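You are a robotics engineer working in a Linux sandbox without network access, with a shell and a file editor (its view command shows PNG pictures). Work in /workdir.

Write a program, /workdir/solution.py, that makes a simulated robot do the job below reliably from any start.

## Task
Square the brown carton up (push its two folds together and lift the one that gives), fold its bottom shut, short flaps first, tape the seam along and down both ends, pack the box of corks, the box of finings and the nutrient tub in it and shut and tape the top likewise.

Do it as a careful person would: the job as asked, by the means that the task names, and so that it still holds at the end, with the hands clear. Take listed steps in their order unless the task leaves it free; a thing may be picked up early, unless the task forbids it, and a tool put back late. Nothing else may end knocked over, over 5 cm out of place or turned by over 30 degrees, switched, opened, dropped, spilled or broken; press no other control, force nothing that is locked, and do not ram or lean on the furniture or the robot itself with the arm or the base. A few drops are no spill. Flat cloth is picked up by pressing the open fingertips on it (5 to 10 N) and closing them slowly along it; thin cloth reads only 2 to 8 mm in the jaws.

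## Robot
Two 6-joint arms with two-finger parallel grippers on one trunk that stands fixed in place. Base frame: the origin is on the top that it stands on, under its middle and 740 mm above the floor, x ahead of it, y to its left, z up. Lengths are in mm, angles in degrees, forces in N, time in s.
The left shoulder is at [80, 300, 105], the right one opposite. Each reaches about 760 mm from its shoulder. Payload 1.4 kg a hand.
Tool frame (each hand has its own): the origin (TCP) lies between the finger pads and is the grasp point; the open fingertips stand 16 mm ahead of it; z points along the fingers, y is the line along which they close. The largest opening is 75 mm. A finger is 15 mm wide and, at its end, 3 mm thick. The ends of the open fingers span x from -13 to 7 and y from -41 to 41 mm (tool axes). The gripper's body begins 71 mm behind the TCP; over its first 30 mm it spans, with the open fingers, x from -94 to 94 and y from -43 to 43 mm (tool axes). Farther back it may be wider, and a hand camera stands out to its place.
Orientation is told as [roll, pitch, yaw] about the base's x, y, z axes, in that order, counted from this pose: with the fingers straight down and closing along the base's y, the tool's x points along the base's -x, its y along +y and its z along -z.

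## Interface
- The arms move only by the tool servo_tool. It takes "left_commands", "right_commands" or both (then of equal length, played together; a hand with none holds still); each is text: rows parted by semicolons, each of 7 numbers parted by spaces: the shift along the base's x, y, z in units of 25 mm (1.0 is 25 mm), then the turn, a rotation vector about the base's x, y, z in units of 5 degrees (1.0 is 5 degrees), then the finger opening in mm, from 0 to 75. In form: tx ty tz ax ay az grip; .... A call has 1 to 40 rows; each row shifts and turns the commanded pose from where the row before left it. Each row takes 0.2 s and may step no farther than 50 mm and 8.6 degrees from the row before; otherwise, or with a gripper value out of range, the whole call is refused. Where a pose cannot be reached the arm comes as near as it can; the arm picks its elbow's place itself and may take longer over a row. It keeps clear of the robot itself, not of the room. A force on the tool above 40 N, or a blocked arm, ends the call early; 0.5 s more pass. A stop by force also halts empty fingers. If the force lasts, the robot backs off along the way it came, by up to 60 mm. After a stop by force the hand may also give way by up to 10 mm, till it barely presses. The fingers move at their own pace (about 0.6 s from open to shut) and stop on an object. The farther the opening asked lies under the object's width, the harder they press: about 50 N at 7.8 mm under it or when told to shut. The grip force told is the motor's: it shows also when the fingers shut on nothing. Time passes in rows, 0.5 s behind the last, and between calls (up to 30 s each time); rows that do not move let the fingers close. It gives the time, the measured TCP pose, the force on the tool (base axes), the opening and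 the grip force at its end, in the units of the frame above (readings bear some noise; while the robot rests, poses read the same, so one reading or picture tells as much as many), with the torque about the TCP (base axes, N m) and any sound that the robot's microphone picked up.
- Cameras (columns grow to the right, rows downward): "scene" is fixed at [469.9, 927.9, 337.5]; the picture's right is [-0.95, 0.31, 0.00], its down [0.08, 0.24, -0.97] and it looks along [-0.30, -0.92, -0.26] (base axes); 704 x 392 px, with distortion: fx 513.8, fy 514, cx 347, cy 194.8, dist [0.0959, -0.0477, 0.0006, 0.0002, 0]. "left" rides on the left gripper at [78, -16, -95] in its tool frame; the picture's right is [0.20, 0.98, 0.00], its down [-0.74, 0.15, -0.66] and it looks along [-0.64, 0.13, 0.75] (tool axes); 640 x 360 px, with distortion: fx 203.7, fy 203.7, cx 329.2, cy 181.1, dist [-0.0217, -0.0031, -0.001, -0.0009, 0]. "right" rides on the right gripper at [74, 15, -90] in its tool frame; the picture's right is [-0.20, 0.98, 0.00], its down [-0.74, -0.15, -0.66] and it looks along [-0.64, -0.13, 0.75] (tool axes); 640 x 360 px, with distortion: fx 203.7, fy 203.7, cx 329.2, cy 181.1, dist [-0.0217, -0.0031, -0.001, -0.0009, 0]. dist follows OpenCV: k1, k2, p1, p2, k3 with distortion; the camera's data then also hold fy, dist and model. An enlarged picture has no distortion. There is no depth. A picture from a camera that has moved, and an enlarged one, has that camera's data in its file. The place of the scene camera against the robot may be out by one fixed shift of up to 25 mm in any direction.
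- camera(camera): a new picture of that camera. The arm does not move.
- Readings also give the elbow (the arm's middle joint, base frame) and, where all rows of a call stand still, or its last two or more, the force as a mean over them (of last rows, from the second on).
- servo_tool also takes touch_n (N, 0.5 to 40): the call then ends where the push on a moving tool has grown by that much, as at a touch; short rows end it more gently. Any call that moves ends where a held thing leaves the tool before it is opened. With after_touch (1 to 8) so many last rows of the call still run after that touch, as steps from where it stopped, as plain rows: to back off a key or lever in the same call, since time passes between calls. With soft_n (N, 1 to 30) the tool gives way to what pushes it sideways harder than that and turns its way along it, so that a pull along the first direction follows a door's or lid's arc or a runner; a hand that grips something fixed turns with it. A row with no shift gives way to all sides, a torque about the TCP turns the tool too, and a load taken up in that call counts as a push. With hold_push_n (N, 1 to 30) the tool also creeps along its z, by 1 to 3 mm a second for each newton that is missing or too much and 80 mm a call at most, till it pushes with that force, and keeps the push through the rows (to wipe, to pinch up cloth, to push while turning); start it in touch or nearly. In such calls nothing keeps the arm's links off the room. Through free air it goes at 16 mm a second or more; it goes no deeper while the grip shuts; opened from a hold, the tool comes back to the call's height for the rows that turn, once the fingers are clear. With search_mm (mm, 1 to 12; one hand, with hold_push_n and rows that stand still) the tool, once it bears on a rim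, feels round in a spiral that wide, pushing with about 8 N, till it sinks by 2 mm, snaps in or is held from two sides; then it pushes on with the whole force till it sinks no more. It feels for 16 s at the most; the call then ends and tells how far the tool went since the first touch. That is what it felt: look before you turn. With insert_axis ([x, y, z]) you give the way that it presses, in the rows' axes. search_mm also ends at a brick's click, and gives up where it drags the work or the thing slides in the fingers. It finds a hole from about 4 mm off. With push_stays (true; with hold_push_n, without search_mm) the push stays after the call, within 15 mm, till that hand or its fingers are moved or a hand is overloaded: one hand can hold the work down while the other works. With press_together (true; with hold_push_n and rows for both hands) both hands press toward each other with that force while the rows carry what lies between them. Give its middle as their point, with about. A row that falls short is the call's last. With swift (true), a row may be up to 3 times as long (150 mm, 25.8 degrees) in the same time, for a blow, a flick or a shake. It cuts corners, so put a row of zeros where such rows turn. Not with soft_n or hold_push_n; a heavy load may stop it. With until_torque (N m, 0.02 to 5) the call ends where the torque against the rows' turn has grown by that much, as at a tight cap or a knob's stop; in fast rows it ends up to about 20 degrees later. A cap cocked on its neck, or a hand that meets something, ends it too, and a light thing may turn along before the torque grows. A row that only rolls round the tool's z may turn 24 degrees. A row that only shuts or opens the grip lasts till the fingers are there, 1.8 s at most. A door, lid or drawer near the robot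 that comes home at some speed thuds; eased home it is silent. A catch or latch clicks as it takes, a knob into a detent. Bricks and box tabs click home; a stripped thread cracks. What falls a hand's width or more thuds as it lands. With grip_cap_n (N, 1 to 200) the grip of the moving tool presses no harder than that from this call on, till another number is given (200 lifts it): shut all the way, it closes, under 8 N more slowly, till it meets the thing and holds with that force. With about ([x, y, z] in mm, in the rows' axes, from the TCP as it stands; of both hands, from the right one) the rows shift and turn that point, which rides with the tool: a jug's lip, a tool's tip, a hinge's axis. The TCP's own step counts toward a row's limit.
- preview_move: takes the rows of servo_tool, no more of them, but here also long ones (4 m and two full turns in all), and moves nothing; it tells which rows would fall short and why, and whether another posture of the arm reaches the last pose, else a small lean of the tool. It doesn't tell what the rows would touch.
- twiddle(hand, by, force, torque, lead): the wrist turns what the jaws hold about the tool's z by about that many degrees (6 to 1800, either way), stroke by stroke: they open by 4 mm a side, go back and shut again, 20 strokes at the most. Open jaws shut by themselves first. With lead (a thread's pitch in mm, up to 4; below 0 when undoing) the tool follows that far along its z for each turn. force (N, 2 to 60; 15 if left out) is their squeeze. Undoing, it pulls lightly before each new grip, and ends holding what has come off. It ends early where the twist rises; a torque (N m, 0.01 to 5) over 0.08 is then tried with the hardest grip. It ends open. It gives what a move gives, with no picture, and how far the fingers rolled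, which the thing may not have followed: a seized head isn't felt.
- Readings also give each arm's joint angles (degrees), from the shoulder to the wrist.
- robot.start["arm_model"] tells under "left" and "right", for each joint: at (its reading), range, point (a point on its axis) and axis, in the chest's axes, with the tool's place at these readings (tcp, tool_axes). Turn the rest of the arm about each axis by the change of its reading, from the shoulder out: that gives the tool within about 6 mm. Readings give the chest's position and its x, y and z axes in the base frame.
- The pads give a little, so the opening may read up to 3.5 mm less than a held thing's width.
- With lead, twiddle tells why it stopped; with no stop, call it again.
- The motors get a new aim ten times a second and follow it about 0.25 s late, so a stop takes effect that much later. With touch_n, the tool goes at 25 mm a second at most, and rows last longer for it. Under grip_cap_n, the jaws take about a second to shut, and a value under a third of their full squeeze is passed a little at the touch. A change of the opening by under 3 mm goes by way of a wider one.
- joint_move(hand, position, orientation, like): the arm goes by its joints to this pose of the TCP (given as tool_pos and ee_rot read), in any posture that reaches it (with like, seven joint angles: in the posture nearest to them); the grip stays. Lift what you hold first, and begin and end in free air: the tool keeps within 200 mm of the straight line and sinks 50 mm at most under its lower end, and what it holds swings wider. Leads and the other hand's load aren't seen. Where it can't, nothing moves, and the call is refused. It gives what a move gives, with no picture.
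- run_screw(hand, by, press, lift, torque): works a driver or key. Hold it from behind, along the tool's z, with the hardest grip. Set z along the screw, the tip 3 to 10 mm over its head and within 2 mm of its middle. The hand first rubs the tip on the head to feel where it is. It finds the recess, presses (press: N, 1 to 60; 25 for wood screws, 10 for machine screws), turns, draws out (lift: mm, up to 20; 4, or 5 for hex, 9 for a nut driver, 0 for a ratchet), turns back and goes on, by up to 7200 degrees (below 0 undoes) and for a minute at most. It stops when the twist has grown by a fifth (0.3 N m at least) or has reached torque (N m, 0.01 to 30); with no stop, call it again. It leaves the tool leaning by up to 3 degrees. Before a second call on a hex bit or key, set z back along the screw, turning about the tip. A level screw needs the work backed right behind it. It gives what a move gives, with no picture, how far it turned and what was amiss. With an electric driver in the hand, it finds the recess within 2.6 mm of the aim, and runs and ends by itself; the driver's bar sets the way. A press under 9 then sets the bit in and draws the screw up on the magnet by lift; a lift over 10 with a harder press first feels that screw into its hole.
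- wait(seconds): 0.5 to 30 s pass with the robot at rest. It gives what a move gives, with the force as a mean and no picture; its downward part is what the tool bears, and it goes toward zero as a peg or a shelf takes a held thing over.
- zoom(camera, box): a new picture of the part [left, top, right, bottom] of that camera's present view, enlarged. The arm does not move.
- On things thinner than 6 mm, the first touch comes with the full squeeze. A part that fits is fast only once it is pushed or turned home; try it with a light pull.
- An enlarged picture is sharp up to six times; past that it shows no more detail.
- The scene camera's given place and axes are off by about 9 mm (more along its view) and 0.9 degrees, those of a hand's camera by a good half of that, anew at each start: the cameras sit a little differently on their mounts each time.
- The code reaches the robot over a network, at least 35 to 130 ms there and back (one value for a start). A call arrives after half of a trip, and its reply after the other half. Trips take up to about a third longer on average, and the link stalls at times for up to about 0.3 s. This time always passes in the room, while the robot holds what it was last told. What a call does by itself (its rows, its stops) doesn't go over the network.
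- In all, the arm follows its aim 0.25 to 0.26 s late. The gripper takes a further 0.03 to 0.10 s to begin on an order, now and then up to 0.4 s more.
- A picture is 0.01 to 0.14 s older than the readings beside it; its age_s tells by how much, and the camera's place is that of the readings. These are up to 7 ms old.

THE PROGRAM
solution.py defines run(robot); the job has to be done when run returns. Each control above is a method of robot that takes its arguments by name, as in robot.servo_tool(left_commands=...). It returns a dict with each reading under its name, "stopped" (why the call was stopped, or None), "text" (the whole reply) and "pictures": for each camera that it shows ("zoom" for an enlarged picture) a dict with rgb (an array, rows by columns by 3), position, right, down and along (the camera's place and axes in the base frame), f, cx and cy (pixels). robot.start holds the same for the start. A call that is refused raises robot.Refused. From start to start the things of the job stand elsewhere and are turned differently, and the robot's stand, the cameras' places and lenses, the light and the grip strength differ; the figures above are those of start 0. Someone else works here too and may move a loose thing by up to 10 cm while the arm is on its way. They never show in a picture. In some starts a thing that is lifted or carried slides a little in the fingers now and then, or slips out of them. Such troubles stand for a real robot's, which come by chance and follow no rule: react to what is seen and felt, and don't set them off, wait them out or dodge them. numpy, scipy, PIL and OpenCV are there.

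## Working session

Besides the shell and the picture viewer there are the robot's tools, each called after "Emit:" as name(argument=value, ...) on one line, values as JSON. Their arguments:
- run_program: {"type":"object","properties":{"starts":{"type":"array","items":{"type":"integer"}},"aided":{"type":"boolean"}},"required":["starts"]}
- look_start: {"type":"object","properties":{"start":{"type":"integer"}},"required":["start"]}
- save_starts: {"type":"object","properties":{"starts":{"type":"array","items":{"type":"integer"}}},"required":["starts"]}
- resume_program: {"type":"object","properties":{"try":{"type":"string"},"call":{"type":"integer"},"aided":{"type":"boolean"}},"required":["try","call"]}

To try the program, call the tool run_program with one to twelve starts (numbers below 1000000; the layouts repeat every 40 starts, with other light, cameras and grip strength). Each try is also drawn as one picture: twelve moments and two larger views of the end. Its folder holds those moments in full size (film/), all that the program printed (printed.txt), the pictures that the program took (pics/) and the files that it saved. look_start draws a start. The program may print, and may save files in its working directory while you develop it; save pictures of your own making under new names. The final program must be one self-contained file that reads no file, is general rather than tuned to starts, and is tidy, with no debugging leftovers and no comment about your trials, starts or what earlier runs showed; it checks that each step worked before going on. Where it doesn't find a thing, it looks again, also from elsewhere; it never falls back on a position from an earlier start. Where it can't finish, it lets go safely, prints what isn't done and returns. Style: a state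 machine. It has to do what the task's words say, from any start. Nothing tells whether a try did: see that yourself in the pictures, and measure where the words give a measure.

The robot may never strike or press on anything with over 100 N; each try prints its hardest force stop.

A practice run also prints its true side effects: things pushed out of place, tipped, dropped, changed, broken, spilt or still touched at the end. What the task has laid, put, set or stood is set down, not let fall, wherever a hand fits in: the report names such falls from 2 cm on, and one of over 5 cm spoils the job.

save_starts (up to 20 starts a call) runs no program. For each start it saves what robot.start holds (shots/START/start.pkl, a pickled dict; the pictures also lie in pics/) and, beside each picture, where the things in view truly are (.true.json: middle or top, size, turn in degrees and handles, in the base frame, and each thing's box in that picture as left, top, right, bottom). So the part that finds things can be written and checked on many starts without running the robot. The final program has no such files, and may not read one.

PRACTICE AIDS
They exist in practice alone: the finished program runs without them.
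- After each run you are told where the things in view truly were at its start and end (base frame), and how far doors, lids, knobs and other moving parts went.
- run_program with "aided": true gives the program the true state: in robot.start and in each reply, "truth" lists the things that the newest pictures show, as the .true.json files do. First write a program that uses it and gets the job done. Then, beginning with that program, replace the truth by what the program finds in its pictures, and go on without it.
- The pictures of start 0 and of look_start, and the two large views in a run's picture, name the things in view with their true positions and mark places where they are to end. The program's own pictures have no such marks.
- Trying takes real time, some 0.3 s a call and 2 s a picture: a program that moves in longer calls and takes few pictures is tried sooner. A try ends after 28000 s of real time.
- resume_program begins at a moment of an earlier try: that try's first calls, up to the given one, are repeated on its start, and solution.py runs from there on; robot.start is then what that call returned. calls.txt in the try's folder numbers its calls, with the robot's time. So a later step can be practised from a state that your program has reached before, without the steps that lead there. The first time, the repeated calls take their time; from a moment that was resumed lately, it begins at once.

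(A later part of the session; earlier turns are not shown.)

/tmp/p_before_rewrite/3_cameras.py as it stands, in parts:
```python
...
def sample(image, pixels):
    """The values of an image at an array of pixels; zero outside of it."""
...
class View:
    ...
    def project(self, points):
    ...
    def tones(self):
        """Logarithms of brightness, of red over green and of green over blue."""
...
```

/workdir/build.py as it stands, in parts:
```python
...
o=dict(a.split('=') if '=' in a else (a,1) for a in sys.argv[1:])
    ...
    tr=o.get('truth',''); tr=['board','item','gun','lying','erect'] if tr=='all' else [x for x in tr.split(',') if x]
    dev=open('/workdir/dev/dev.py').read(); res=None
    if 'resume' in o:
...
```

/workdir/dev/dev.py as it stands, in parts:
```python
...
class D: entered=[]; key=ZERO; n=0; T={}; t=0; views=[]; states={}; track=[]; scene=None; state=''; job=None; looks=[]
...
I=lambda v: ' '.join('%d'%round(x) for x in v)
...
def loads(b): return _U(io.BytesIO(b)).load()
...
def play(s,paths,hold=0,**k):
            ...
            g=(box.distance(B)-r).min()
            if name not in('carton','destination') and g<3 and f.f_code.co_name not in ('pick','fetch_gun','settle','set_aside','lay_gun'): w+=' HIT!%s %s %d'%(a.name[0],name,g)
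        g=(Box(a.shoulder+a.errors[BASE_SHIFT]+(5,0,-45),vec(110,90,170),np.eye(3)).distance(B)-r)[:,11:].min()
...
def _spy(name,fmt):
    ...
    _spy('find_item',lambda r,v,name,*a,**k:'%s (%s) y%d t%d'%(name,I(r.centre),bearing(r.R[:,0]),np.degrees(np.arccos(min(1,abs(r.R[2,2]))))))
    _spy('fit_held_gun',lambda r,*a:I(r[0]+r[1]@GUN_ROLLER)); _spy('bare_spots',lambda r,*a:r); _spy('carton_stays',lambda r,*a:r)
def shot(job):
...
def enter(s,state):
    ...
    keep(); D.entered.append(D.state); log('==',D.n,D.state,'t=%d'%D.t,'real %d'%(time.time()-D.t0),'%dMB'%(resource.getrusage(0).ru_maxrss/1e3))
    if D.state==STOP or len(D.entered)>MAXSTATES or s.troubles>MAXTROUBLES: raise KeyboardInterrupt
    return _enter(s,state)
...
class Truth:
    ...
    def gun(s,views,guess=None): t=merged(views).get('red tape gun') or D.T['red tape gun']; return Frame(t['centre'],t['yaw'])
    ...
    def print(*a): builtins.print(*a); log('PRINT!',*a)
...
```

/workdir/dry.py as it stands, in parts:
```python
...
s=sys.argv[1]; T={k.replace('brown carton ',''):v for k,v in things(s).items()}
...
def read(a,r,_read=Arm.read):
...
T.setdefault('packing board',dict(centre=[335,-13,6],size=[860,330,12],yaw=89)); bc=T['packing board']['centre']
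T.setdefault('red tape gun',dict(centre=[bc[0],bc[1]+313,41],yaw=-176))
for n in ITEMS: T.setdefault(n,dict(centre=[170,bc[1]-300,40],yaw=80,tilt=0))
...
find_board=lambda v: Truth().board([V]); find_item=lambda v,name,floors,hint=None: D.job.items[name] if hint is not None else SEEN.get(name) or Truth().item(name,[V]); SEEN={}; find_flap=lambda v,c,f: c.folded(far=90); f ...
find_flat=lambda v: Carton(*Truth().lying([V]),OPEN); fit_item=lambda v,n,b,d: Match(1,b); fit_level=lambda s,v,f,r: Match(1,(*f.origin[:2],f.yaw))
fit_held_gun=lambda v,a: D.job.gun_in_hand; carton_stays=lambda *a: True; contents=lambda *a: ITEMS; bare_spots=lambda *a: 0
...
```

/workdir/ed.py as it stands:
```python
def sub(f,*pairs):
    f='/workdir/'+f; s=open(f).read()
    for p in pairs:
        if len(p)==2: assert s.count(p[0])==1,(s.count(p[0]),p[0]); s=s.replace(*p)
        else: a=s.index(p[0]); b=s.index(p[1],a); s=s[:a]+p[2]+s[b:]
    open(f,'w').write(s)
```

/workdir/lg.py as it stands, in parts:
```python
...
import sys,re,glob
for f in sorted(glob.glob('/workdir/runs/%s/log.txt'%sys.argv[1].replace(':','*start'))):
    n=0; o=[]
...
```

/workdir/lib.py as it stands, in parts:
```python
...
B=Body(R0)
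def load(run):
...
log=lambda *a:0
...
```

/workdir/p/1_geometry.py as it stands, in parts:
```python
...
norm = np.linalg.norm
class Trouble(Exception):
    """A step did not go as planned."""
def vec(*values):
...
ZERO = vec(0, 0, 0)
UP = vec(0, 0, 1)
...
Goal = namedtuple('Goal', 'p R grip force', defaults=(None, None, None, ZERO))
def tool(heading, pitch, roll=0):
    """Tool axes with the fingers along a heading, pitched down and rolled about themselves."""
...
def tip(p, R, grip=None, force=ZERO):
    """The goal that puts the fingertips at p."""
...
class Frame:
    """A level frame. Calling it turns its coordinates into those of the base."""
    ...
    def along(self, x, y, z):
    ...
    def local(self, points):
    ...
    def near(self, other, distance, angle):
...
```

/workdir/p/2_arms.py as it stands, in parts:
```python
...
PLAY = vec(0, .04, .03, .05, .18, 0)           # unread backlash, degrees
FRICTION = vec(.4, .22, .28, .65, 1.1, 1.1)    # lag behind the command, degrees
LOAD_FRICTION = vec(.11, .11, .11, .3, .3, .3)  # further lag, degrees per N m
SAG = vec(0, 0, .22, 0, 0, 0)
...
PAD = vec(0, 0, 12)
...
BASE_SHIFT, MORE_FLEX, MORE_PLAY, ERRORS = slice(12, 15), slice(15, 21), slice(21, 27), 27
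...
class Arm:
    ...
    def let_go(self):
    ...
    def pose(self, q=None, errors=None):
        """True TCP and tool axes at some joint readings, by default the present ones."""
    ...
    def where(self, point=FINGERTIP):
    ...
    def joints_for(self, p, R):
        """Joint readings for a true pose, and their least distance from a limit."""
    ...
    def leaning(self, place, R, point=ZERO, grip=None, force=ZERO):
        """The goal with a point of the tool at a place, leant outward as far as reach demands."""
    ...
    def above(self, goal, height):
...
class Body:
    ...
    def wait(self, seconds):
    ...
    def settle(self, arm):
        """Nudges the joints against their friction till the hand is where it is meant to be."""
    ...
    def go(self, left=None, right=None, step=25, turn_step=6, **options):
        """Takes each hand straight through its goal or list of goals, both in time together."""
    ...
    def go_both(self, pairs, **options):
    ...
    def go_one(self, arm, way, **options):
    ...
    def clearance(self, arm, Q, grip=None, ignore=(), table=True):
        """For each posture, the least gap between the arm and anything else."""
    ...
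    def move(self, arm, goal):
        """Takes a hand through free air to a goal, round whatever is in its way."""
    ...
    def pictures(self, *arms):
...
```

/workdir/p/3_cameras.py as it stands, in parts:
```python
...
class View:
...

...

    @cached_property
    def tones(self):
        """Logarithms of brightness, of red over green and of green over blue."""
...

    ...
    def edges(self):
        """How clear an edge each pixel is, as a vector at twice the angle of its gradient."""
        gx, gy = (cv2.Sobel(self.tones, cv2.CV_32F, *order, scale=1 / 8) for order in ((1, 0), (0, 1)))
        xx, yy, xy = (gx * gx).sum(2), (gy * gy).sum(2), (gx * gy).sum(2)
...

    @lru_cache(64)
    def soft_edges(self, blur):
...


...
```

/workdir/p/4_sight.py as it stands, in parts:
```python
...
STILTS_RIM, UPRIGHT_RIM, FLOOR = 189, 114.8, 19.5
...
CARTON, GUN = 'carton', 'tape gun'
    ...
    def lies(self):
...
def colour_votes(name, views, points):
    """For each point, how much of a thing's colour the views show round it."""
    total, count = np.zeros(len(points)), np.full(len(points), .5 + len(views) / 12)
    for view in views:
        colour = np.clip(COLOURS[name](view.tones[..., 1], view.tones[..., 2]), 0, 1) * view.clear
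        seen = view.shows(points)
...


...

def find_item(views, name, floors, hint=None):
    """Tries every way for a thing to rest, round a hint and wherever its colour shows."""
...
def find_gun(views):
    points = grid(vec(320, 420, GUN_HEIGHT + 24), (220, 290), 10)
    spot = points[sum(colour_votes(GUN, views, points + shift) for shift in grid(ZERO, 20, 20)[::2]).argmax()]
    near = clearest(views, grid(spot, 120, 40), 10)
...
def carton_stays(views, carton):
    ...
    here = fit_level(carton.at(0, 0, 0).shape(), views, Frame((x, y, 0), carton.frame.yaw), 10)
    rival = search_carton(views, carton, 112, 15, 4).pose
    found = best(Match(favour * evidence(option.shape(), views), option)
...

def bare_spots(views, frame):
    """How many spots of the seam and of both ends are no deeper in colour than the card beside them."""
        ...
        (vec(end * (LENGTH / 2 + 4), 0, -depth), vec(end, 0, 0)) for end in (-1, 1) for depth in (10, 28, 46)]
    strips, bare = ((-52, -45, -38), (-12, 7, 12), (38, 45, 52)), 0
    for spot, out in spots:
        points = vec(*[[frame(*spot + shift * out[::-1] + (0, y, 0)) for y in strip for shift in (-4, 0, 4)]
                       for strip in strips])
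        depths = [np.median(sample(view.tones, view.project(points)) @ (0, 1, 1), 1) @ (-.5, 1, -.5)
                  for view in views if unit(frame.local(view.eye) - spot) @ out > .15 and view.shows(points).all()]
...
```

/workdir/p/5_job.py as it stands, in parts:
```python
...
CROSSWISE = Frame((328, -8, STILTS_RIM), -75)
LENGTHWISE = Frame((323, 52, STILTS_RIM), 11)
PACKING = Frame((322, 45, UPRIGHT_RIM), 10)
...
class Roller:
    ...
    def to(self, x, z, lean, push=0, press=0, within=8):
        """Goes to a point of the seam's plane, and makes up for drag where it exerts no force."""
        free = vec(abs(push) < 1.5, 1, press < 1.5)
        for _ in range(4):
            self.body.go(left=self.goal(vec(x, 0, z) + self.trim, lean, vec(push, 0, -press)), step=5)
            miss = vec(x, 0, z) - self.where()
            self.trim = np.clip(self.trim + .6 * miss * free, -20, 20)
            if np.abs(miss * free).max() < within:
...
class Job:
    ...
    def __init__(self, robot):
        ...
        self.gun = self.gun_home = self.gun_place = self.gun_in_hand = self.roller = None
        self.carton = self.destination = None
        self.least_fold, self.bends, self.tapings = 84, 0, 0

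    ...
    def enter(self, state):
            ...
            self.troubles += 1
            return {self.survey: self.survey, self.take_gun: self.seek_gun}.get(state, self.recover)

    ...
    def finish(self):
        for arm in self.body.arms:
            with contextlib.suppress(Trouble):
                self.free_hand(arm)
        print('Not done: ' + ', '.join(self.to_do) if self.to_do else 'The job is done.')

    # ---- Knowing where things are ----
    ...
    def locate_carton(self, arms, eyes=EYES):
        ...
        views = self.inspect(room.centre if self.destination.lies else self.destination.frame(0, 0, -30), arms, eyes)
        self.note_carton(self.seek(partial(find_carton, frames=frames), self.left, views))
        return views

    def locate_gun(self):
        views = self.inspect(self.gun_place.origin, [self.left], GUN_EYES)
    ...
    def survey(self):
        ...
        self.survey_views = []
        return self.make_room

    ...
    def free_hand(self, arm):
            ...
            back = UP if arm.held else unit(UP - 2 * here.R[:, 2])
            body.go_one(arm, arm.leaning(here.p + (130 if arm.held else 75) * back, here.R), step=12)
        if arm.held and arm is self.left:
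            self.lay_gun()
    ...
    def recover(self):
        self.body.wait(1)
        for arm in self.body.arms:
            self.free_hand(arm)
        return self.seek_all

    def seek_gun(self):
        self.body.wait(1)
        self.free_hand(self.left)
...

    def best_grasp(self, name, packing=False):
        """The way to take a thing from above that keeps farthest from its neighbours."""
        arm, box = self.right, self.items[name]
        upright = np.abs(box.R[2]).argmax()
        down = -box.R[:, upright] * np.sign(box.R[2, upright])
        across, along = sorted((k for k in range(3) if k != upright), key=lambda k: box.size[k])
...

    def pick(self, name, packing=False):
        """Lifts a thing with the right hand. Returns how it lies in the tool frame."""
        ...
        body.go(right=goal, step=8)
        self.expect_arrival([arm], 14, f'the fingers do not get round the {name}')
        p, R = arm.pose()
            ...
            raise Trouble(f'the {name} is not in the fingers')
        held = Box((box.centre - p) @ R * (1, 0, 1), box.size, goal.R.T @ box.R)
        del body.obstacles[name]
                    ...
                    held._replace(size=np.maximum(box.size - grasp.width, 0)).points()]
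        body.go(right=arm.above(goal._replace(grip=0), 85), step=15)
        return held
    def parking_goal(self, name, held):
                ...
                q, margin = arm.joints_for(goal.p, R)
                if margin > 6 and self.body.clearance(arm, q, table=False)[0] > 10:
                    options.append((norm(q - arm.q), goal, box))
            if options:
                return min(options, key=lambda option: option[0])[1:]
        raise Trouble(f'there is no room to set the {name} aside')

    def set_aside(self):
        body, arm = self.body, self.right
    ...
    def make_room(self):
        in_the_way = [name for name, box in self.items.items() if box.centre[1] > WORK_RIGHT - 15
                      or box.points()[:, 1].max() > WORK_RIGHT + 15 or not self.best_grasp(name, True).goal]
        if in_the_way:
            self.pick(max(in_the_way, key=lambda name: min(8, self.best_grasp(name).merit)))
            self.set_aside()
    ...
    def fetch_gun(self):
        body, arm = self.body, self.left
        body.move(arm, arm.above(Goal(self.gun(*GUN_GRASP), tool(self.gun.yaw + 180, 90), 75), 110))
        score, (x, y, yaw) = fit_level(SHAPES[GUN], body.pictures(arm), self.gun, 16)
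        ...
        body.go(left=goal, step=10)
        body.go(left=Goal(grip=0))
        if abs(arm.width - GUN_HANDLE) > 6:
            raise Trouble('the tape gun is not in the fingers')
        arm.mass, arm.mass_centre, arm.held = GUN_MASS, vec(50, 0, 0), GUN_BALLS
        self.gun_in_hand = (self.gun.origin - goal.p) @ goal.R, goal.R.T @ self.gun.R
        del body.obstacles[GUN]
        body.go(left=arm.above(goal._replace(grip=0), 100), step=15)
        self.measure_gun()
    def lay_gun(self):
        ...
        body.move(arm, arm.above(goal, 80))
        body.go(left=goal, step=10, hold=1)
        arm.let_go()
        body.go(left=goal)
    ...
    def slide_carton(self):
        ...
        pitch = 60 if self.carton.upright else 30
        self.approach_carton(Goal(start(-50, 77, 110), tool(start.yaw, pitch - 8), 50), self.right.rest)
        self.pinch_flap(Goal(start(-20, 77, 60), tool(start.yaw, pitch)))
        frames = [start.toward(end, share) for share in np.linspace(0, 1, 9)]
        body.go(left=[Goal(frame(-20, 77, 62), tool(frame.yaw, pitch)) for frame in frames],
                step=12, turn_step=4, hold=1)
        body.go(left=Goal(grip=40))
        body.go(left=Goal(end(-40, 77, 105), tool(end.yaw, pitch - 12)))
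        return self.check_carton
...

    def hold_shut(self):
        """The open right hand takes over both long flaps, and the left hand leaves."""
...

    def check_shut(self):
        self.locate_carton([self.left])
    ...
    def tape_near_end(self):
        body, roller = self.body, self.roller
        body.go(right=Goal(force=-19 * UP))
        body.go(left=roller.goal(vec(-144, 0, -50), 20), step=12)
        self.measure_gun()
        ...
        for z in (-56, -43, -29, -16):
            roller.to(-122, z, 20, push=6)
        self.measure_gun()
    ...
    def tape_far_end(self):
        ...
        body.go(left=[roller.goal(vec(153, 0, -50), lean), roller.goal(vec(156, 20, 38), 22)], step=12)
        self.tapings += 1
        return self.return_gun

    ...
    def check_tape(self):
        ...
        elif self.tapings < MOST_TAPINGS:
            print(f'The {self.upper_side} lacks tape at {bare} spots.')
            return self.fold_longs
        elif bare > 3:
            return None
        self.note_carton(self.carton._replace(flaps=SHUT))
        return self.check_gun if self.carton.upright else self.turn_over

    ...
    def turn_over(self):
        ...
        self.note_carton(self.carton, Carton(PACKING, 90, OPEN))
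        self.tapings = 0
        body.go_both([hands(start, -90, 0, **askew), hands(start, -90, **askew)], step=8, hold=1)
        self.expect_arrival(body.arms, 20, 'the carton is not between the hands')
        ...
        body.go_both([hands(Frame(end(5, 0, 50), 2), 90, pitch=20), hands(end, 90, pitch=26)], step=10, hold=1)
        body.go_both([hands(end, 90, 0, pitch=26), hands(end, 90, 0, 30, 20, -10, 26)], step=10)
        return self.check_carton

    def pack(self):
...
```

```bash
cd /workdir; cat > t.py <<'E'
from ed import sub
sub('p/2_arms.py',("FRICTION = vec(.4, .22, .28, .65, 1.1, 1.1)    #","FRICTION = vec(.35, .18, .24, .6, .8, .65)     #"),
 ("LOAD_FRICTION = vec(.11, .11, .11, .3, .3, .3)  #","LOAD_FRICTION = vec(.1, .1, .1, .3, .3, .3)    #"))
sub('p/3_cameras.py',("    @cached_property\n    def tones","    def tones"),
 ("        gx, gy = (cv2.Sobel(self.tones, cv2.CV_32F","        tones = self.tones()\n        gx, gy = (cv2.Sobel(tones, cv2.CV_32F"),("lru_cache(64)","lru_cache(44)"))
sub('p/4_sight.py',
 ("""    total, count = np.zeros(len(points)), np.full(len(points), .5 + len(views) / 12)
""","""    total, count = 0, .5 + len(views) / 12
"""),
 ("COLOURS[name](view.tones[..., 1], view.tones[..., 2])","COLOURS[name](*cv2.split(view.tones())[1:])"),
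 ("sum(colour_votes(GUN, views, points + shift) for shift in grid(ZERO, 20, 20)[::2]).argmax()]","colour_votes(GUN, views, points + grid(ZERO, 20, 20)[::2, None]).sum(0).argmax()]"),
 ("def find_item(",'''def refit_item(views, name, box):
    """Finds a thing that rests as it did, within a finger's breadth of where it was."""
    return best(fit_item(views, name, box._replace(centre=start), (8, 8, 1, 1, 1, 6))
                for start in grid(box.centre, 13, 13))


def find_item('''),
 ("    rival = search_carton(views, carton, 112","def bare_spots",'''    found = carton.at(*here.pose)
    if here.score < .26:
        rival = search_carton(views, carton, 112, 15, 4).pose
        if evidence(rival.shape(), views) > 1.25 * evidence(found.shape(), views):
            found = rival
    return here.score > .12 and found.frame.near(carton.frame, 12, 5)


'''),
 ("""    strips, bare = ((-52, -45, -38), (-12, 7, 12), (38, 45, 52)), 0
""","""    strips, bare = ((-52, -45, -38), (-12, 7, 12), (38, 45, 52)), 0
    brown = {view: view.tones()[..., 1:].sum(2) for view in views}
"""),
 ("sample(view.tones, view.project(points)) @ (0, 1, 1), 1)","sample(brown[view], view.project(points)), 1)"))
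sub('p/5_job.py',
 ("LENGTHWISE = Frame((323, 52, STILTS_RIM), 11)","LENGTHWISE = Frame((323, 52, STILTS_RIM), 16)"),
 ('''        """Goes to a point of the seam's plane, and makes up for drag where it exerts no force."""
''','''        """Goes to a point of the seam's plane, and makes up for drag where it exerts no force.

        A push away from the robot would slide the carton, so the right hand meets it.
        """
        against = self.top.along(-.8 * max(push, 0), 0, self.body.right.force[2])
'''),
 ('''            self.body.go(left=self.goal(vec(x, 0, z) + self.trim, lean, vec(push, 0, -press)), step=5)
''','''            self.body.go(self.goal(vec(x, 0, z) + self.trim, lean, vec(push, 0, -press)),
                         Goal(force=against) if norm(against - self.body.right.force) > .1 else None, step=5)
'''),
 ("self.trim = np.clip(self.trim + .6 * miss * free, -20, 20)","self.trim = np.clip(self.trim + np.clip(.6 * miss * free, -7, 7), -20, 20)"),
 ("        self.carton = self.destination = None\n","        self.carton = self.destination = self.taped_side = None\n"),
 ("""        self.note_carton(self.seek(partial(find_carton, frames=frames), self.left, views))
""","""        self.note_carton(self.seek(partial(find_carton, frames=frames), self.left, views))
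        if self.upper_side == self.taped_side:     # tape hides the edges of the flaps
            self.note_carton(self.carton._replace(flaps=SHUT))
"""),
 ("""            body.go_one(arm, arm.leaning(here.p + (130 if arm.held else 75) * back, here.R), step=12)
""","""            with contextlib.suppress(Trouble):
                for distance in (40, 80, 130) if arm.held else (35, 75):
                    body.go_one(arm, arm.leaning(here.p + distance * back, here.R), step=12)
"""),
 ("""        self.body.wait(1)
        for arm in self.body.arms:
            self.free_hand(arm)
        return self.seek_all
""","""        self.body.wait(1)
        try:
            self.free_hand(self.left)
        finally:
            self.free_hand(self.right)
        return self.seek_all
"""),
 ("    def best_grasp(self, name, packing=False):","    def best_grasp(self, name, box, packing=False):"),
 ("        arm, box = self.right, self.items[name]\n        upright = np.abs(box.R[2]).argmax()\n","        arm, upright = self.right, np.abs(box.R[2]).argmax()\n"),
 ("    def pick(self, name, packing=False):","        self.expect_arrival([arm], 14",'''    def reach_for(self, arm, name, goal, heights):
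        """Lowers a hand round a thing, looking twice on the way. Returns where the thing lies."""
        body, box = self.body, self.body.obstacles[name]
        body.move(arm, arm.above(goal._replace(grip=75), heights[0]))
        for height in heights:
            if height < heights[0]:
                body.go_one(arm, arm.above(goal, height), step=12)
                body.settle(arm)
            score, seen = refit_item(body.pictures(arm), name, box)
            in_place = score > .4 and norm(seen.centre - box.centre) < 25
            if not in_place:
                break
            turn = seen.R @ box.R.T
            goal, box = Goal(seen.centre + turn @ (goal.p - box.centre), turn @ goal.R, goal.grip), seen
        self.confirm(in_place, name)
        if norm(arm.above(goal, heights[-1]).p - arm.p) > 3:
            body.go_one(arm, arm.above(goal, heights[-1]), step=12)
            body.settle(arm)
        body.go_one(arm, goal, step=8)
        return box

    def pick(self, name, packing=False):
        """Lifts a thing with the right hand. Returns how it lies in the tool frame."""
        body, arm = self.body, self.right
        grasp = self.best_grasp(name, self.items[name], packing)
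        if grasp.goal is None:
            raise Trouble(f'the {name} is out of reach')
        box = self.items[name] = self.reach_for(arm, name, grasp.goal, (70, 32))
'''),
 ("box.size, goal.R.T @ box.R)","box.size, arm.R.T @ box.R)"),
 ("        body.go(right=arm.above(goal._replace(grip=0), 85), step=15)","        body.go(right=arm.above(Goal(arm.p, arm.R), 85), step=15)"),
 ("""                if margin > 6 and self.body.clearance(arm, q, table=False)[0] > 10:
""","""                if margin > 6 and self.body.clearance(arm, q, table=False)[0] > 10:
"""),
 ("""            if options:
                return min(options, key=lambda option: option[0])[1:]
""","""            if options:
                _, goal, box = min(options, key=lambda option: option[0])
                if self.best_grasp(name, box.placed(vec(-15, 0, 0), np.eye(3)), packing=True).goal:
                    return goal, box
"""),
 ("""not self.best_grasp(name, True).goal]""","""not self.best_grasp(name, box, True).goal]"""),
 ("min(8, self.best_grasp(name).merit)","min(8, self.best_grasp(name, self.items[name]).merit)"),
 ("        body.move(arm, arm.above(Goal(self.gun(*GUN_GRASP)","        body.go(left=Goal(grip=0))\n        if abs(arm.width - GUN",
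 """        gun = self.reach_for(arm, GUN, Goal(self.gun(*GUN_GRASP), tool(self.gun.yaw + 180, 90), 56), (110, 45))
"""),
 ("(self.gun.origin - goal.p) @ goal.R, goal.R.T @ self.gun.R","(gun.centre - arm.p) @ arm.R, arm.R.T @ gun.R"),
 ("arm.above(goal._replace(grip=0), 100), step=15)","arm.above(Goal(arm.p, arm.R), 100), step=15)"),
 ("""        body.go(left=goal, step=10, hold=1)
        arm.let_go()""","""        body.go(left=arm.above(goal, 25), step=12)
        body.settle(arm)
        body.go(left=goal, step=8, hold=1)
        arm.let_go()"""),
 ("    def hold_shut(self):","    def check_shut",'''    def over_seam(self, height, force=0):
        """The goal that has a finger of the right hand over each long flap."""
        return tip(self.frame(64, 0, height), tool(self.frame.yaw + 62, 35), 75, -force * UP)

    def hold_shut(self):
        """The open right hand takes over both long flaps, and the left hand leaves."""
        body, left, right, carton = self.body, self.left, self.right, self.frame
        self.expect_arrival(body.arms, 25, 'the long flaps do not go down')
        right.contact, x = PAD, carton.local(left.where())[0]
        body.go(right=[tip(carton(60, -45, 18), right.R), self.over_seam(22, 2), self.over_seam(8, 4),
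                       self.over_seam(8, 13)], step=8, hold=1)
        body.go(left=[Goal(), tip(carton(x, 45, 25), left.R), tip(carton(x, 100, 75), left.R)], step=12)
        self.note_carton(self.carton._replace(flaps=SHUT))
        return self.check_shut

    def hold_again(self):
        """The right hand goes back onto flaps that have stayed down."""
        self.approach_carton(self.left.rest, self.over_seam(70))
        self.body.go(right=[self.over_seam(8, force) for force in (0, 4, 13)], step=8, hold=1)
        return self.check_shut

'''),
 ("""        body.go(right=Goal(force=-19 * UP))
""","""        self.taped_side = self.upper_side
        self.tapings += 1
        body.go(right=Goal(force=-19 * UP))
"""),
 ("roller.to(-122, z, 20, push=6)","roller.to(-122, z, 20, push=7.5)"),
 ("""        self.tapings += 1
        return self.return_gun""","        return self.return_gun"),
 ("""            print(f'The {self.upper_side} lacks tape at {bare} spots.')
            return self.fold_longs
""","""            print(f'The {self.upper_side} lacks tape at {bare} spots.')
            if bare > 12 and self.taped_side:
                self.taped_side = None
                return self.check_carton
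            return self.hold_again
"""),
 ("""        self.tapings = 0
        body.go_both([hands(start""","        body.go_both([hands(start"),
 ("""hands(end, 90, 0, 30, 20, -10, 26)], step=10)
""","""hands(end, 90, 0, 30, 20, -10, 26)], step=10)
        self.tapings = 0
"""))
sub('dev/dev.py',("or s.troubles>MAXTROUBLES:","or s.troubles>MAXTROUBLES or D.n>1100:"),("not in ('pick',","not in ('pick','reach_for',"),
 ("    _spy('fit_held_gun'","    _spy('refit_item',lambda r,v,n,b:'%.2f d(%s)'%(r.score,I(r.pose.centre-b.centre))); _spy('fit_held_gun'"))
sub('dry.py',("fit_item=lambda v,n,b,d: Match(1,b)","refit_item=lambda v,n,b: Match(1,b)"))
E
python3 t.py && ./build.py && export OMP_NUM_THREADS=1 && (for s in 0 9 11; do python3 dry.py $s 1 2>&1 | tail -3; done & for s in 7 8 26; do python3 dry.py $s 1 2>&1 | tail -3; done; wait)
```

```text
The job is done.
0 calls 368 check_gun slide_carton:1718 IK!l j4 -9; inspect:1296 IK!l j4 -7; fold_top_shorts:1757 HIT!r 4 0
The job is done.
7 calls 381 check_gun slide_carton:1718 IK!l j4 -9; inspect:1296 IK!l j4 -7; fold_top_shorts:1762 HIT!r 4 0; fold_top_longs:1822 HIT!r 4 0
The job is done.
9 calls 366 check_gun slide_carton:1718 IK!l j4 -9; inspect:1296 IK!l j4 -7
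The job is done.
8 calls 367 check_gun slide_carton:1718 IK!l j4 -9; inspect:1296 IK!l j4 -7
The job is done.
26 calls 368 check_gun slide_carton:1718 IK!l j4 -9; inspect:1296 IK!l j4 -7
The job is done.
11 calls 382 check_gun slide_carton:1718 IK!l j4 -9; inspect:1296 IK!l j4 -7
```

```bash
cd /workdir; cat runs/06[01]*/log.txt | grep -oE '^ +[0-9]+ [a-z_]+:.*' | grep -E 'HIT!|IK!|LOW!' | sed -E 's/^ +[0-9]+ ([a-z_]+):.*\|.* ((HIT|IK|LOW)![^O]*).*/\1 \2/' | sort | uniq -c | sort -k2 | tr -s ' ' | tr '\n' ';' | cut -c1-2500; grep -h 'slide_carton' /tmp/dry0/log.txt | cut -c1-150
```

```text
 1 free_hand HIT!r box of corks -14 ; 1 free_hand HIT!r box of corks -19 ; 1 free_hand HIT!r box of finings 0 ; 2 inspect IK!l j4 1; 2 roam IK!r j6 1; 2 slide_carton IK!l j4 0;
== 122 slide_carton t=0 real 8 130MB
  123 slide_carton:1712 R(307 -320 210) e(0 0 0) r(0 0 0) w75.0 |   
  124 slide_carton:1712 L(410 44 295) e(0 0 0) r(0 0 0) w50.0 |   
  125 slide_carton:1713 L(417 15 243) e(0 0 0) r(0 0 0) w50.0 |   
  126 slide_carton:1713 L(417 15 243) e(0 0 0) r(0 0 0) w2.0 |   
  127 slide_carton:1715 L(293 123 245) e(0 0 0) r(0 0 0) w2.0 |   
  128 slide_carton:1717 L(293 123 245) e(0 0 0) r(0 0 0) w40.0 |   
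  129 slide_carton:1718 L(274 118 290) e(0 0 0) r(0 0 0) w40.0 |    IK!l j4 -9
```

```bash
cd /workdir; cat > t.py <<'E'
exec(open('lib.py').read())
a=B.left
for sh in (-15,0,17):
  a.errors[BASE_SHIFT]=(sh,0,0)
  for F,pitch in ((LENGTHWISE,30),(PACKING,60)):
    print(sh,pitch,[ (I(a.joints_for(F(x,77,z),tool(F.yaw,pitch+dp))[0][2:5]),int(a.joints_for(F(x,77,z),tool(F.yaw,pitch+dp))[1])) for x,z,dp in ((-20,62,0),(-28,102,0),(-15,102,8))])
E
python3 t.py
```

```text
-15 30 [('5 72 58', 16), ('-8 84 58', 4), ('-14 84 49', 3)]
-15 60 [('7 67 24', 20), ('-4 77 24', 10), ('-12 82 17', 5)]
0 30 [('5 77 59', 11), ('-9 89 59', -1), ('-14 88 50', 0)]
0 60 [('9 69 25', 19), ('-2 79 25', 9), ('-9 83 17', 5)]
17 30 [('4 83 60', 4), ('-9 96 60', -8), ('-14 92 51', -4)]
17 60 [('10 70 26', 17), ('-1 80 26', 7), ('-7 84 18', 4)]
```

```bash
cd /workdir; cat > t.py <<'E'
exec(open('lib.py').read())
a=B.left
for sh in (-15,0,17):
  a.errors[BASE_SHIFT]=(sh,0,0)
  for F,pitch in ((LENGTHWISE,30),(PACKING,60),(CROSSWISE,30)):
    print(sh,pitch,[int(a.joints_for(F(x,77,z),tool(F.yaw+dy,pitch+dp))[1]) for x,z,dp,dy in ((-20,62,0,0),(-5,62,0,0),(-20,105,-12,0),(-5,105,-12,0),(-5,105,0,0),(-5,100,-6,-8),(-35,110,-8,0))])
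E
python3 t.py
```

```text
-15 30 [16, 21, 14, 19, 11, 30, 2]
-15 60 [20, 21, 19, 21, 11, 22, 13]
-15 30 [46, 47, 38, 40, 37, 36, 39]
0 30 [11, 16, 4, 15, 6, 26, -6]
0 60 [19, 20, 17, 19, 10, 20, 11]
0 30 [47, 48, 39, 41, 39, 36, 40]
17 30 [4, 10, -7, 4, 0, 20, -16]
17 60 [17, 19, 14, 17, 9, 19, 8]
17 30 [48, 49, 40, 42, 40, 37, 41]
```

```bash
cd /workdir; cat > t.py <<'E'
from ed import sub
sub('p/5_job.py',("Goal(start(-50, 77, 110), tool(start.yaw, pitch - 8), 50)","Goal(start(-20, 77, 110), tool(start.yaw - 6, pitch - 8), 50)"),
("start(-20, 77, 60)","start(-12, 77, 60)"),("frame(-20, 77, 62)","frame(-12, 77, 62)"),
("Goal(end(-40, 77, 105), tool(end.yaw, pitch - 12))","Goal(end(-12, 77, 105), tool(end.yaw - 8, pitch - 8))"))
E
python3 t.py && ./build.py && export OMP_NUM_THREADS=1 && (for s in 0 19; do python3 dry.py $s 1 2>&1 | tail -3; done & for s in 14 ; do python3 dry.py $s 1 2>&1 | tail -3; done; 
cat > t2.py <<'E'
exec(open('lib.py').read())
for run in ('061_start1054','061_start1049','061_start1040'):
    d=load(run); L=open('runs/%s/log.txt'%run).read().split('\n'); o=[]
    for v in d['views']:
        if v.n-2 not in d['states'] or v.state not in ('take_gun','make_room','pack') or v.opening<70 or len(o)>9: continue
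        job=loads(d['states'][v.n-2])[0]; arm=getattr(job,v.hand)
        name=min((n for n in job.body.obstacles if n in SHAPES),key=lambda n:norm(job.body.obstacles[n].centre-arm.p)); b=job.body.obstacles[name]
        if norm((b.centre-arm.p)[:2])>50: continue
        t=time.time(); m=refit_item([v],name,b); tr=v.truth.get(name.replace('tape','red tape'))
        o.append('%s %.2f d(%s) e(%s)'%(name[-4:],m.score,I(m.pose.centre-b.centre),I(m.pose.centre-tr['centre']) if tr else ''))
    print(run[-4:],'; '.join(o),'%.1fs'%(time.time()-t))
E
python3 t2.py; wait)
```

```text
The job is done.
0 calls 368 check_gun fold_top_shorts:1757 HIT!r 4 0
The job is done.
14 calls 377 check_gun 
1054 orks 0.72 d(-1 -2 0) e(2 -3 -2); ings 0.70 d(-2 -1 0) e(1 -1 -5);  tub 0.71 d(-1 0 0) e(2 0 -3);  gun 0.60 d(-1 2 0) e(2 0 0);  tub 0.62 d(0 1 0) e(3 0 -2); orks 0.67 d(-2 -1 0) e(4 -2 -2); ings 0.64 d(-1 -1 0) e(3 -3 -3);  gun 0.59 d(-13 5 0) e(1 0 0);  gun 0.61 d(0 0 0) e(1 0 0) 0.1s
1049 orks 0.37 d(4 -3 0) e(5 -1 -6); orks 0.60 d(-4 -4 0) e(3 -1 -3); orks 0.59 d(-5 2 0) e(3 1 -3); orks 0.49 d(0 -4 0) e(4 0 -3); orks 0.60 d(-5 2 0) e(3 1 -3); orks 0.50 d(-2 -3 0) e(4 1 -3); orks 0.59 d(-6 2 0) e(2 1 -3); orks 0.50 d(-3 -4 0) e(3 -1 -3); orks 0.56 d(-5 2 0) e(3 1 -3); orks 0.56 d(-5 0 0) e(3 0 -3) 0.1s
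1040 orks 0.73 d(0 -2 0) e(3 -1 -2); ings 0.69 d(-1 4 0) e(1 6 -5);  tub 0.65 d(-1 0 0) e(0 1 0);  gun 0.60 d(1 0 0) e(3 1 0);  tub 0.59 d(-5 0 0) e(2 2 -2); orks 0.65 d(-7 -7 0) e(3 0 -2); orks 0.61 d(1 0 0) e(1 2 2); orks 0.63 d(-8 -7 0) e(1 1 -2); orks 0.61 d(-6 -1 0) e(2 2 -2); orks 0.70 d(-3 1 0) e(1 1 -2) 0.1s
The job is done.
19 calls 367 check_gun 
```

```bash
cd /workdir
./build.py
```

```text
(no output)
```

Emit:
run_program(starts=[2000,2002,2007,2008,2009,2010,2011,2019,2025,2026], aided=true)

```text
start 2000: the program ran to its end; ended at 2035 s after 1010 calls; force stops 0; side effects: none; picture: runs/062_start2000/film.png
truly, at the start (base frame, mm): brown carton middle [325.0, 113.0, 14.0], turned 107.0 degrees; box of corks middle [290.0, -106.0, 37.0], turned -18.0 degrees; brown carton inside top [367.0, 126.0, 91.0], turned 107.0 degrees; box of finings middle [509.0, -98.0, 18.0], turned 102.0 degrees; nutrient tub middle [186.0, -96.0, 44.0], turned 87.0 degrees; brown carton back bottom flap middle [367.0, 282.0, 23.0], turned to 0.0 degrees (shut 90.0, open 0.0); brown carton right bottom flap middle [353.0, 315.0, 16.0], turned to -0.0 degrees (shut 90.0, open 0.0); brown carton back wall middle [282.0, 257.0, 23.0], turned to 178.0 degrees (shut 90.0, open 0.0); brown carton right wall middle [272.0, 291.0, 16.0], turned to 2.0 degrees (shut 90.0, open 0.0); packing board middle [306.0, 205.0, 6.0], turned 88.0 degrees; brown carton front bottom flap middle [410.0, 139.0, 14.0], turned to 0.0 degrees (shut 90.0, open 0.0); brown carton left bottom flap middle [416.0, 104.0, 20.0], turned to 0.0 degrees (shut 90.0, open 0.0); brown carton back top flap middle [197.0, 232.0, 23.0], turned to 0.0 degrees (shut 90.0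, open 0.0); brown carton right top flap middle [190.0, 266.0, 16.0], turned to -0.0 degrees (shut 90.0, open 0.0); brown carton left wall middle [335.0, 80.0, 20.0], turned to 2.0 degrees (shut 90.0, open 0.0); red tape gun middle [314.0, 518.0, 41.0], turned -177.0 degrees
truly, at the end (base frame, mm): brown carton middle [333.0, 127.0, 139.0], turned -151.0 degrees; box of corks middle [249.0, -324.0, 25.0], turned 1.0 degrees; brown carton inside top [371.0, 60.0, 183.0], turned -151.0 degrees; nutrient tub middle [439.0, -324.0, 32.0], turned -3.0 degrees; brown carton right wall middle [272.0, 5.0, 139.0], turned to 89.2 degrees (shut 90.0, open 0.0); brown carton right bottom flap middle [305.0, 23.0, 185.0], turned to 90.0 degrees (shut 90.0, open 0.0); brown carton left wall middle [468.0, 113.0, 139.0], turned to 89.2 degrees (shut 90.0, open 0.0); brown carton left bottom flap middle [434.0, 95.0, 185.0], turned to 90.0 degrees (shut 90.0, open 0.0); brown carton left top flap middle [468.0, 113.0, 54.0], turned to 0.2 degrees (shut 90.0, open 0.0); brown carton right top flap middle [272.0, 5.0, 54.0], turned to -0.0 degrees (shut 90.0, open 0.0); brown carton back bottom flap middle [388.0, 25.0, 189.0], turned to 90.3 degrees (shut 90.0, open 0.0); brown carton front bottom flap middle [352.0, 94.0, 189.0], turned to 90.2 degrees (shut 90.0, open 0.0); brown carton back wall middle [406.0, -8.0, 139.0], turned to 90.8 degrees (shut 90.0, open 0.0); brown carton front top flap middle [334.0, 127.0, 50.0], turned to 0.9 degrees (shut 90.0, open 0.0); packing board middle [306.0, 205.0, 6.0], turned 88.0 degrees; brown carton back top flap middle [406.0, -8.0, 50.0], turned to 0.5 degrees (shut 90.0, open 0.0)
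truly, parts that move: brown carton back bottom flap turns from 90 (shut) to 0 (open) degrees: 0 at the start, -1.3 to 90.3 on the way, 90.3 at the end; brown carton right bottom flap turns from 90 (shut) to 0 (open) degrees: -0 at the start, -0 to 147.7 on the way, 90 at the end; brown carton back wall turns from 90 (shut) to 0 (open) degrees: 178 at the start, 45 to 178 on the way, 90.8 at the end; brown carton right wall turns from 90 (shut) to 0 (open) degrees: 2 at the start, 2 to 135 on the way, 89.2 at the end; brown carton front bottom flap turns from 90 (shut) to 0 (open) degrees: 0 at the start, -0.2 to 90.3 on the way, 90.2 at the end; brown carton left bottom flap turns from 90 (shut) to 0 (open) degrees: 0 at the start, 0 to 148.5 on the way, 90 at the end; brown carton back top flap turns from 90 (shut) to 0 (open) degrees: 0 at the start, -0.3 to 2 on the way, 0.5 at the end; brown carton right top flap turns from 90 (shut) to 0 (open) degrees: -0 at the start, -0 to -0 on the way, -0 at the end
tape_near_end: the roller of the tape gun does not follow the carton
The bottom lacks tape at 16 spots.
return_gun: the right hand cannot reach [444. -82. 239.]
The bottom lacks tape at 1 spots.
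return_gun: the right hand cannot reach [455. -77. 239.]
turn_over: the right hand cannot reach [425. -46. 136.]
turn_over: the right hand cannot reach [429. -46. 136.]
turn_over: the right hand cannot reach [427. -46. 136.]
turn_over: the right hand cannot reach [429. -46. 136.]
STOPPED at recover

start 2002: the program ran to its end; ended at 1922 s after 970 calls; force stops 0; side effects: none; picture: runs/062_start2002/film.png
truly, at the start (base frame, mm): box of corks middle [189.0, -103.0, 37.0], turned -40.0 degrees; brown carton inside top [400.0, 173.0, 91.0], turned 89.0 degrees; box of finings middle [342.0, -148.0, 40.0], turned -92.0 degrees; nutrient tub middle [310.0, -45.0, 44.0], turned 88.0 degrees; brown carton back wall middle [356.0, 323.0, 23.0], turned to 178.0 degrees (shut 90.0, open 0.0); brown carton back bottom flap middle [445.0, 322.0, 23.0], turned to 0.0 degrees (shut 90.0, open 0.0); brown carton right bottom flap middle [442.0, 357.0, 16.0], turned to -0.0 degrees (shut 90.0, open 0.0); brown carton right wall middle [357.0, 358.0, 16.0], turned to 2.0 degrees (shut 90.0, open 0.0); packing board middle [336.0, 248.0, 6.0], turned 89.0 degrees; brown carton back top flap middle [267.0, 324.0, 23.0], turned to 0.0 degrees (shut 90.0, open 0.0); brown carton front bottom flap middle [444.0, 172.0, 14.0], turned to 0.0 degrees (shut 90.0, open 0.0); brown carton right top flap middle [272.0, 359.0, 16.0], turned to -0.0 degrees (shut 90.0, open 0.0); brown carton left bottom flap middle [440.0, 137.0, 20.0], turned to 0.0 degrees (shut 90.0, open 0.0); brown carton left wall middle [355.0, 138.0, 20.0], turned to 2.0 degrees (shut 90.0, open 0.0); brown carton front top flap middle [266.0, 174.0, 14.0], turned to 0.0 degrees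 (shut 90.0, open 0.0); brown carton left top flap middle [270.0, 139.0, 20.0], turned to 0.0 degrees (shut 90.0, open 0.0)
truly, at the end (base frame, mm): brown carton middle [381.0, 66.0, 139.0], turned -152.0 degrees; box of corks middle [234.0, -322.0, 25.0], turned 180.0 degrees; brown carton inside top [417.0, -2.0, 183.0], turned -152.0 degrees; box of finings middle [339.0, -319.0, 28.0], turned 180.0 degrees; nutrient tub middle [426.0, -321.0, 32.0], turned 88.0 degrees; packing board middle [336.0, 249.0, 6.0], turned 89.0 degrees; brown carton right wall middle [315.0, -56.0, 139.0], turned to 87.5 degrees (shut 90.0, open 0.0); brown carton right bottom flap middle [350.0, -39.0, 185.0], turned to 90.0 degrees (shut 90.0, open 0.0); red tape gun middle [334.0, 563.0, 41.0], turned -175.0 degrees; brown carton back wall middle [447.0, -73.0, 138.0], turned to 92.5 degrees (shut 90.0, open 0.0); brown carton front bottom flap middle [399.0, 32.0, 189.0], turned to 90.3 degrees (shut 90.0, open 0.0); brown carton back bottom flap middle [429.0, -40.0, 189.0], turned to 90.3 degrees (shut 90.0, open 0.0); brown carton right top flap middle [315.0, -56.0, 54.0], turned to -0.0 degrees (shut 90.0, open 0.0); brown carton front top flap middle [382.0, 65.0, 50.0], turned to 1.6 degrees (shut 90.0, open 0.0); brown carton back top flap middle [447.0, -74.0, 50.0], turned to -0.1 degrees (shut 90.0, open 0.0); brown carton left bottom flap middle [479.0, 31.0, 185.0], turned to 90.0 degrees (shut 90.0, open 0.0)
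truly, parts that move: brown carton back wall turns from 90 (shut) to 0 (open) degrees: 178 at the start, 45 to 178 on the way, 92.5 at the end; brown carton back bottom flap turns from 90 (shut) to 0 (open) degrees: 0 at the start, -1.7 to 90.3 on the way, 90.3 at the end; brown carton right bottom flap turns from 90 (shut) to 0 (open) degrees: -0 at the start, -0 to 148.9 on the way, 90 at the end; brown carton right wall turns from 90 (shut) to 0 (open) degrees: 2 at the start, 2 to 135 on the way, 87.5 at the end; brown carton back top flap turns from 90 (shut) to 0 (open) degrees: 0 at the start, -0.9 to 2.9 on the way, -0.1 at the end; brown carton front bottom flap turns from 90 (shut) to 0 (open) degrees: 0 at the start, -0.3 to 90.3 on the way, 90.3 at the end; brown carton right top flap turns from 90 (shut) to 0 (open) degrees: -0 at the start, -0 to -0 on the way, -0 at the end; brown carton left bottom flap turns from 90 (shut) to 0 (open) degrees: 0 at the start, 0 to 148.2 on the way, 90 at the end
tape_near_end: the roller of the tape gun does not follow the carton
The bottom lacks tape at 16 spots.
check_shut: a long flap has sprung up again
check_shut: a long flap has sprung up again
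check_shut: a long flap has sprung up again
tape_seam: the right hand cannot reach [489. -44. 224.]
The bottom lacks tape at 11 spots.
tape_seam: the right hand cannot reach [494. -42. 224.]
Not done: taping the bottom, packing the box of corks, packing the box of finings, packing the nutrient tub, folding the top shut, taping the top, putting the tape gun back

start 2007: the program ran to its end; ended at 1408 s after 712 calls; force stops 0; side effects: none; picture: runs/062_start2007/film.png
truly, at the start (base frame, mm): brown carton middle [361.0, 81.0, 14.0], turned 163.0 degrees; box of corks middle [289.0, -248.0, 37.0], turned 57.0 degrees; brown carton inside top [375.0, 123.0, 91.0], turned 163.0 degrees; box of finings middle [119.0, -147.0, 34.0], turned 145.0 degrees; nutrient tub middle [290.0, -102.0, 44.0], turned 178.0 degrees; brown carton front bottom flap middle [388.0, 165.0, 14.0], turned to 0.0 degrees (shut 90.0, open 0.0); brown carton left bottom flap middle [420.0, 151.0, 20.0], turned to 0.0 degrees (shut 90.0, open 0.0); red tape gun middle [342.0, 453.0, 41.0], turned -178.0 degrees; brown carton back bottom flap middle [245.0, 211.0, 23.0], turned to 0.0 degrees (shut 90.0, open 0.0); packing board middle [331.0, 140.0, 6.0], turned 87.0 degrees; brown carton right bottom flap middle [210.0, 217.0, 16.0], turned to -0.0 degrees (shut 90.0, open 0.0); brown carton left wall middle [395.0, 70.0, 20.0], turned to 2.0 degrees (shut 90.0, open 0.0); brown carton back wall middle [218.0, 126.0, 23.0], turned to 178.0 degrees (shut 90.0, open 0.0); brown carton left top flap middle [369.0, -11.0, 20.0], turned to 0.0 degrees (shut 90.0, open 0.0); brown carton front top flap middle [335.0, -4.0, 14.0], turned to 0.0 degrees (shut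 90.0, open 0.0); brown carton back top flap middle [192.0, 41.0, 23.0], turned to 0.0 degrees (shut 90.0, open 0.0)
truly, at the end (base frame, mm): box of corks middle [248.0, -325.0, 25.0], turned 1.0 degrees; box of finings middle [347.0, -327.0, 28.0], turned -179.0 degrees; nutrient tub middle [433.0, -336.0, 32.0], turned 179.0 degrees; red tape gun middle [339.0, 453.0, 41.0], turned -177.0 degrees; packing board middle [331.0, 140.0, 6.0], turned 87.0 degrees; pink straining cloth middle [399.0, 829.0, 13.0], its own corners [[316.0, 948.0, 1.0], [301.0, 729.0, 2.0], [470.0, 703.0, 2.0], [475.0, 937.0, 1.0]], 37% lying open
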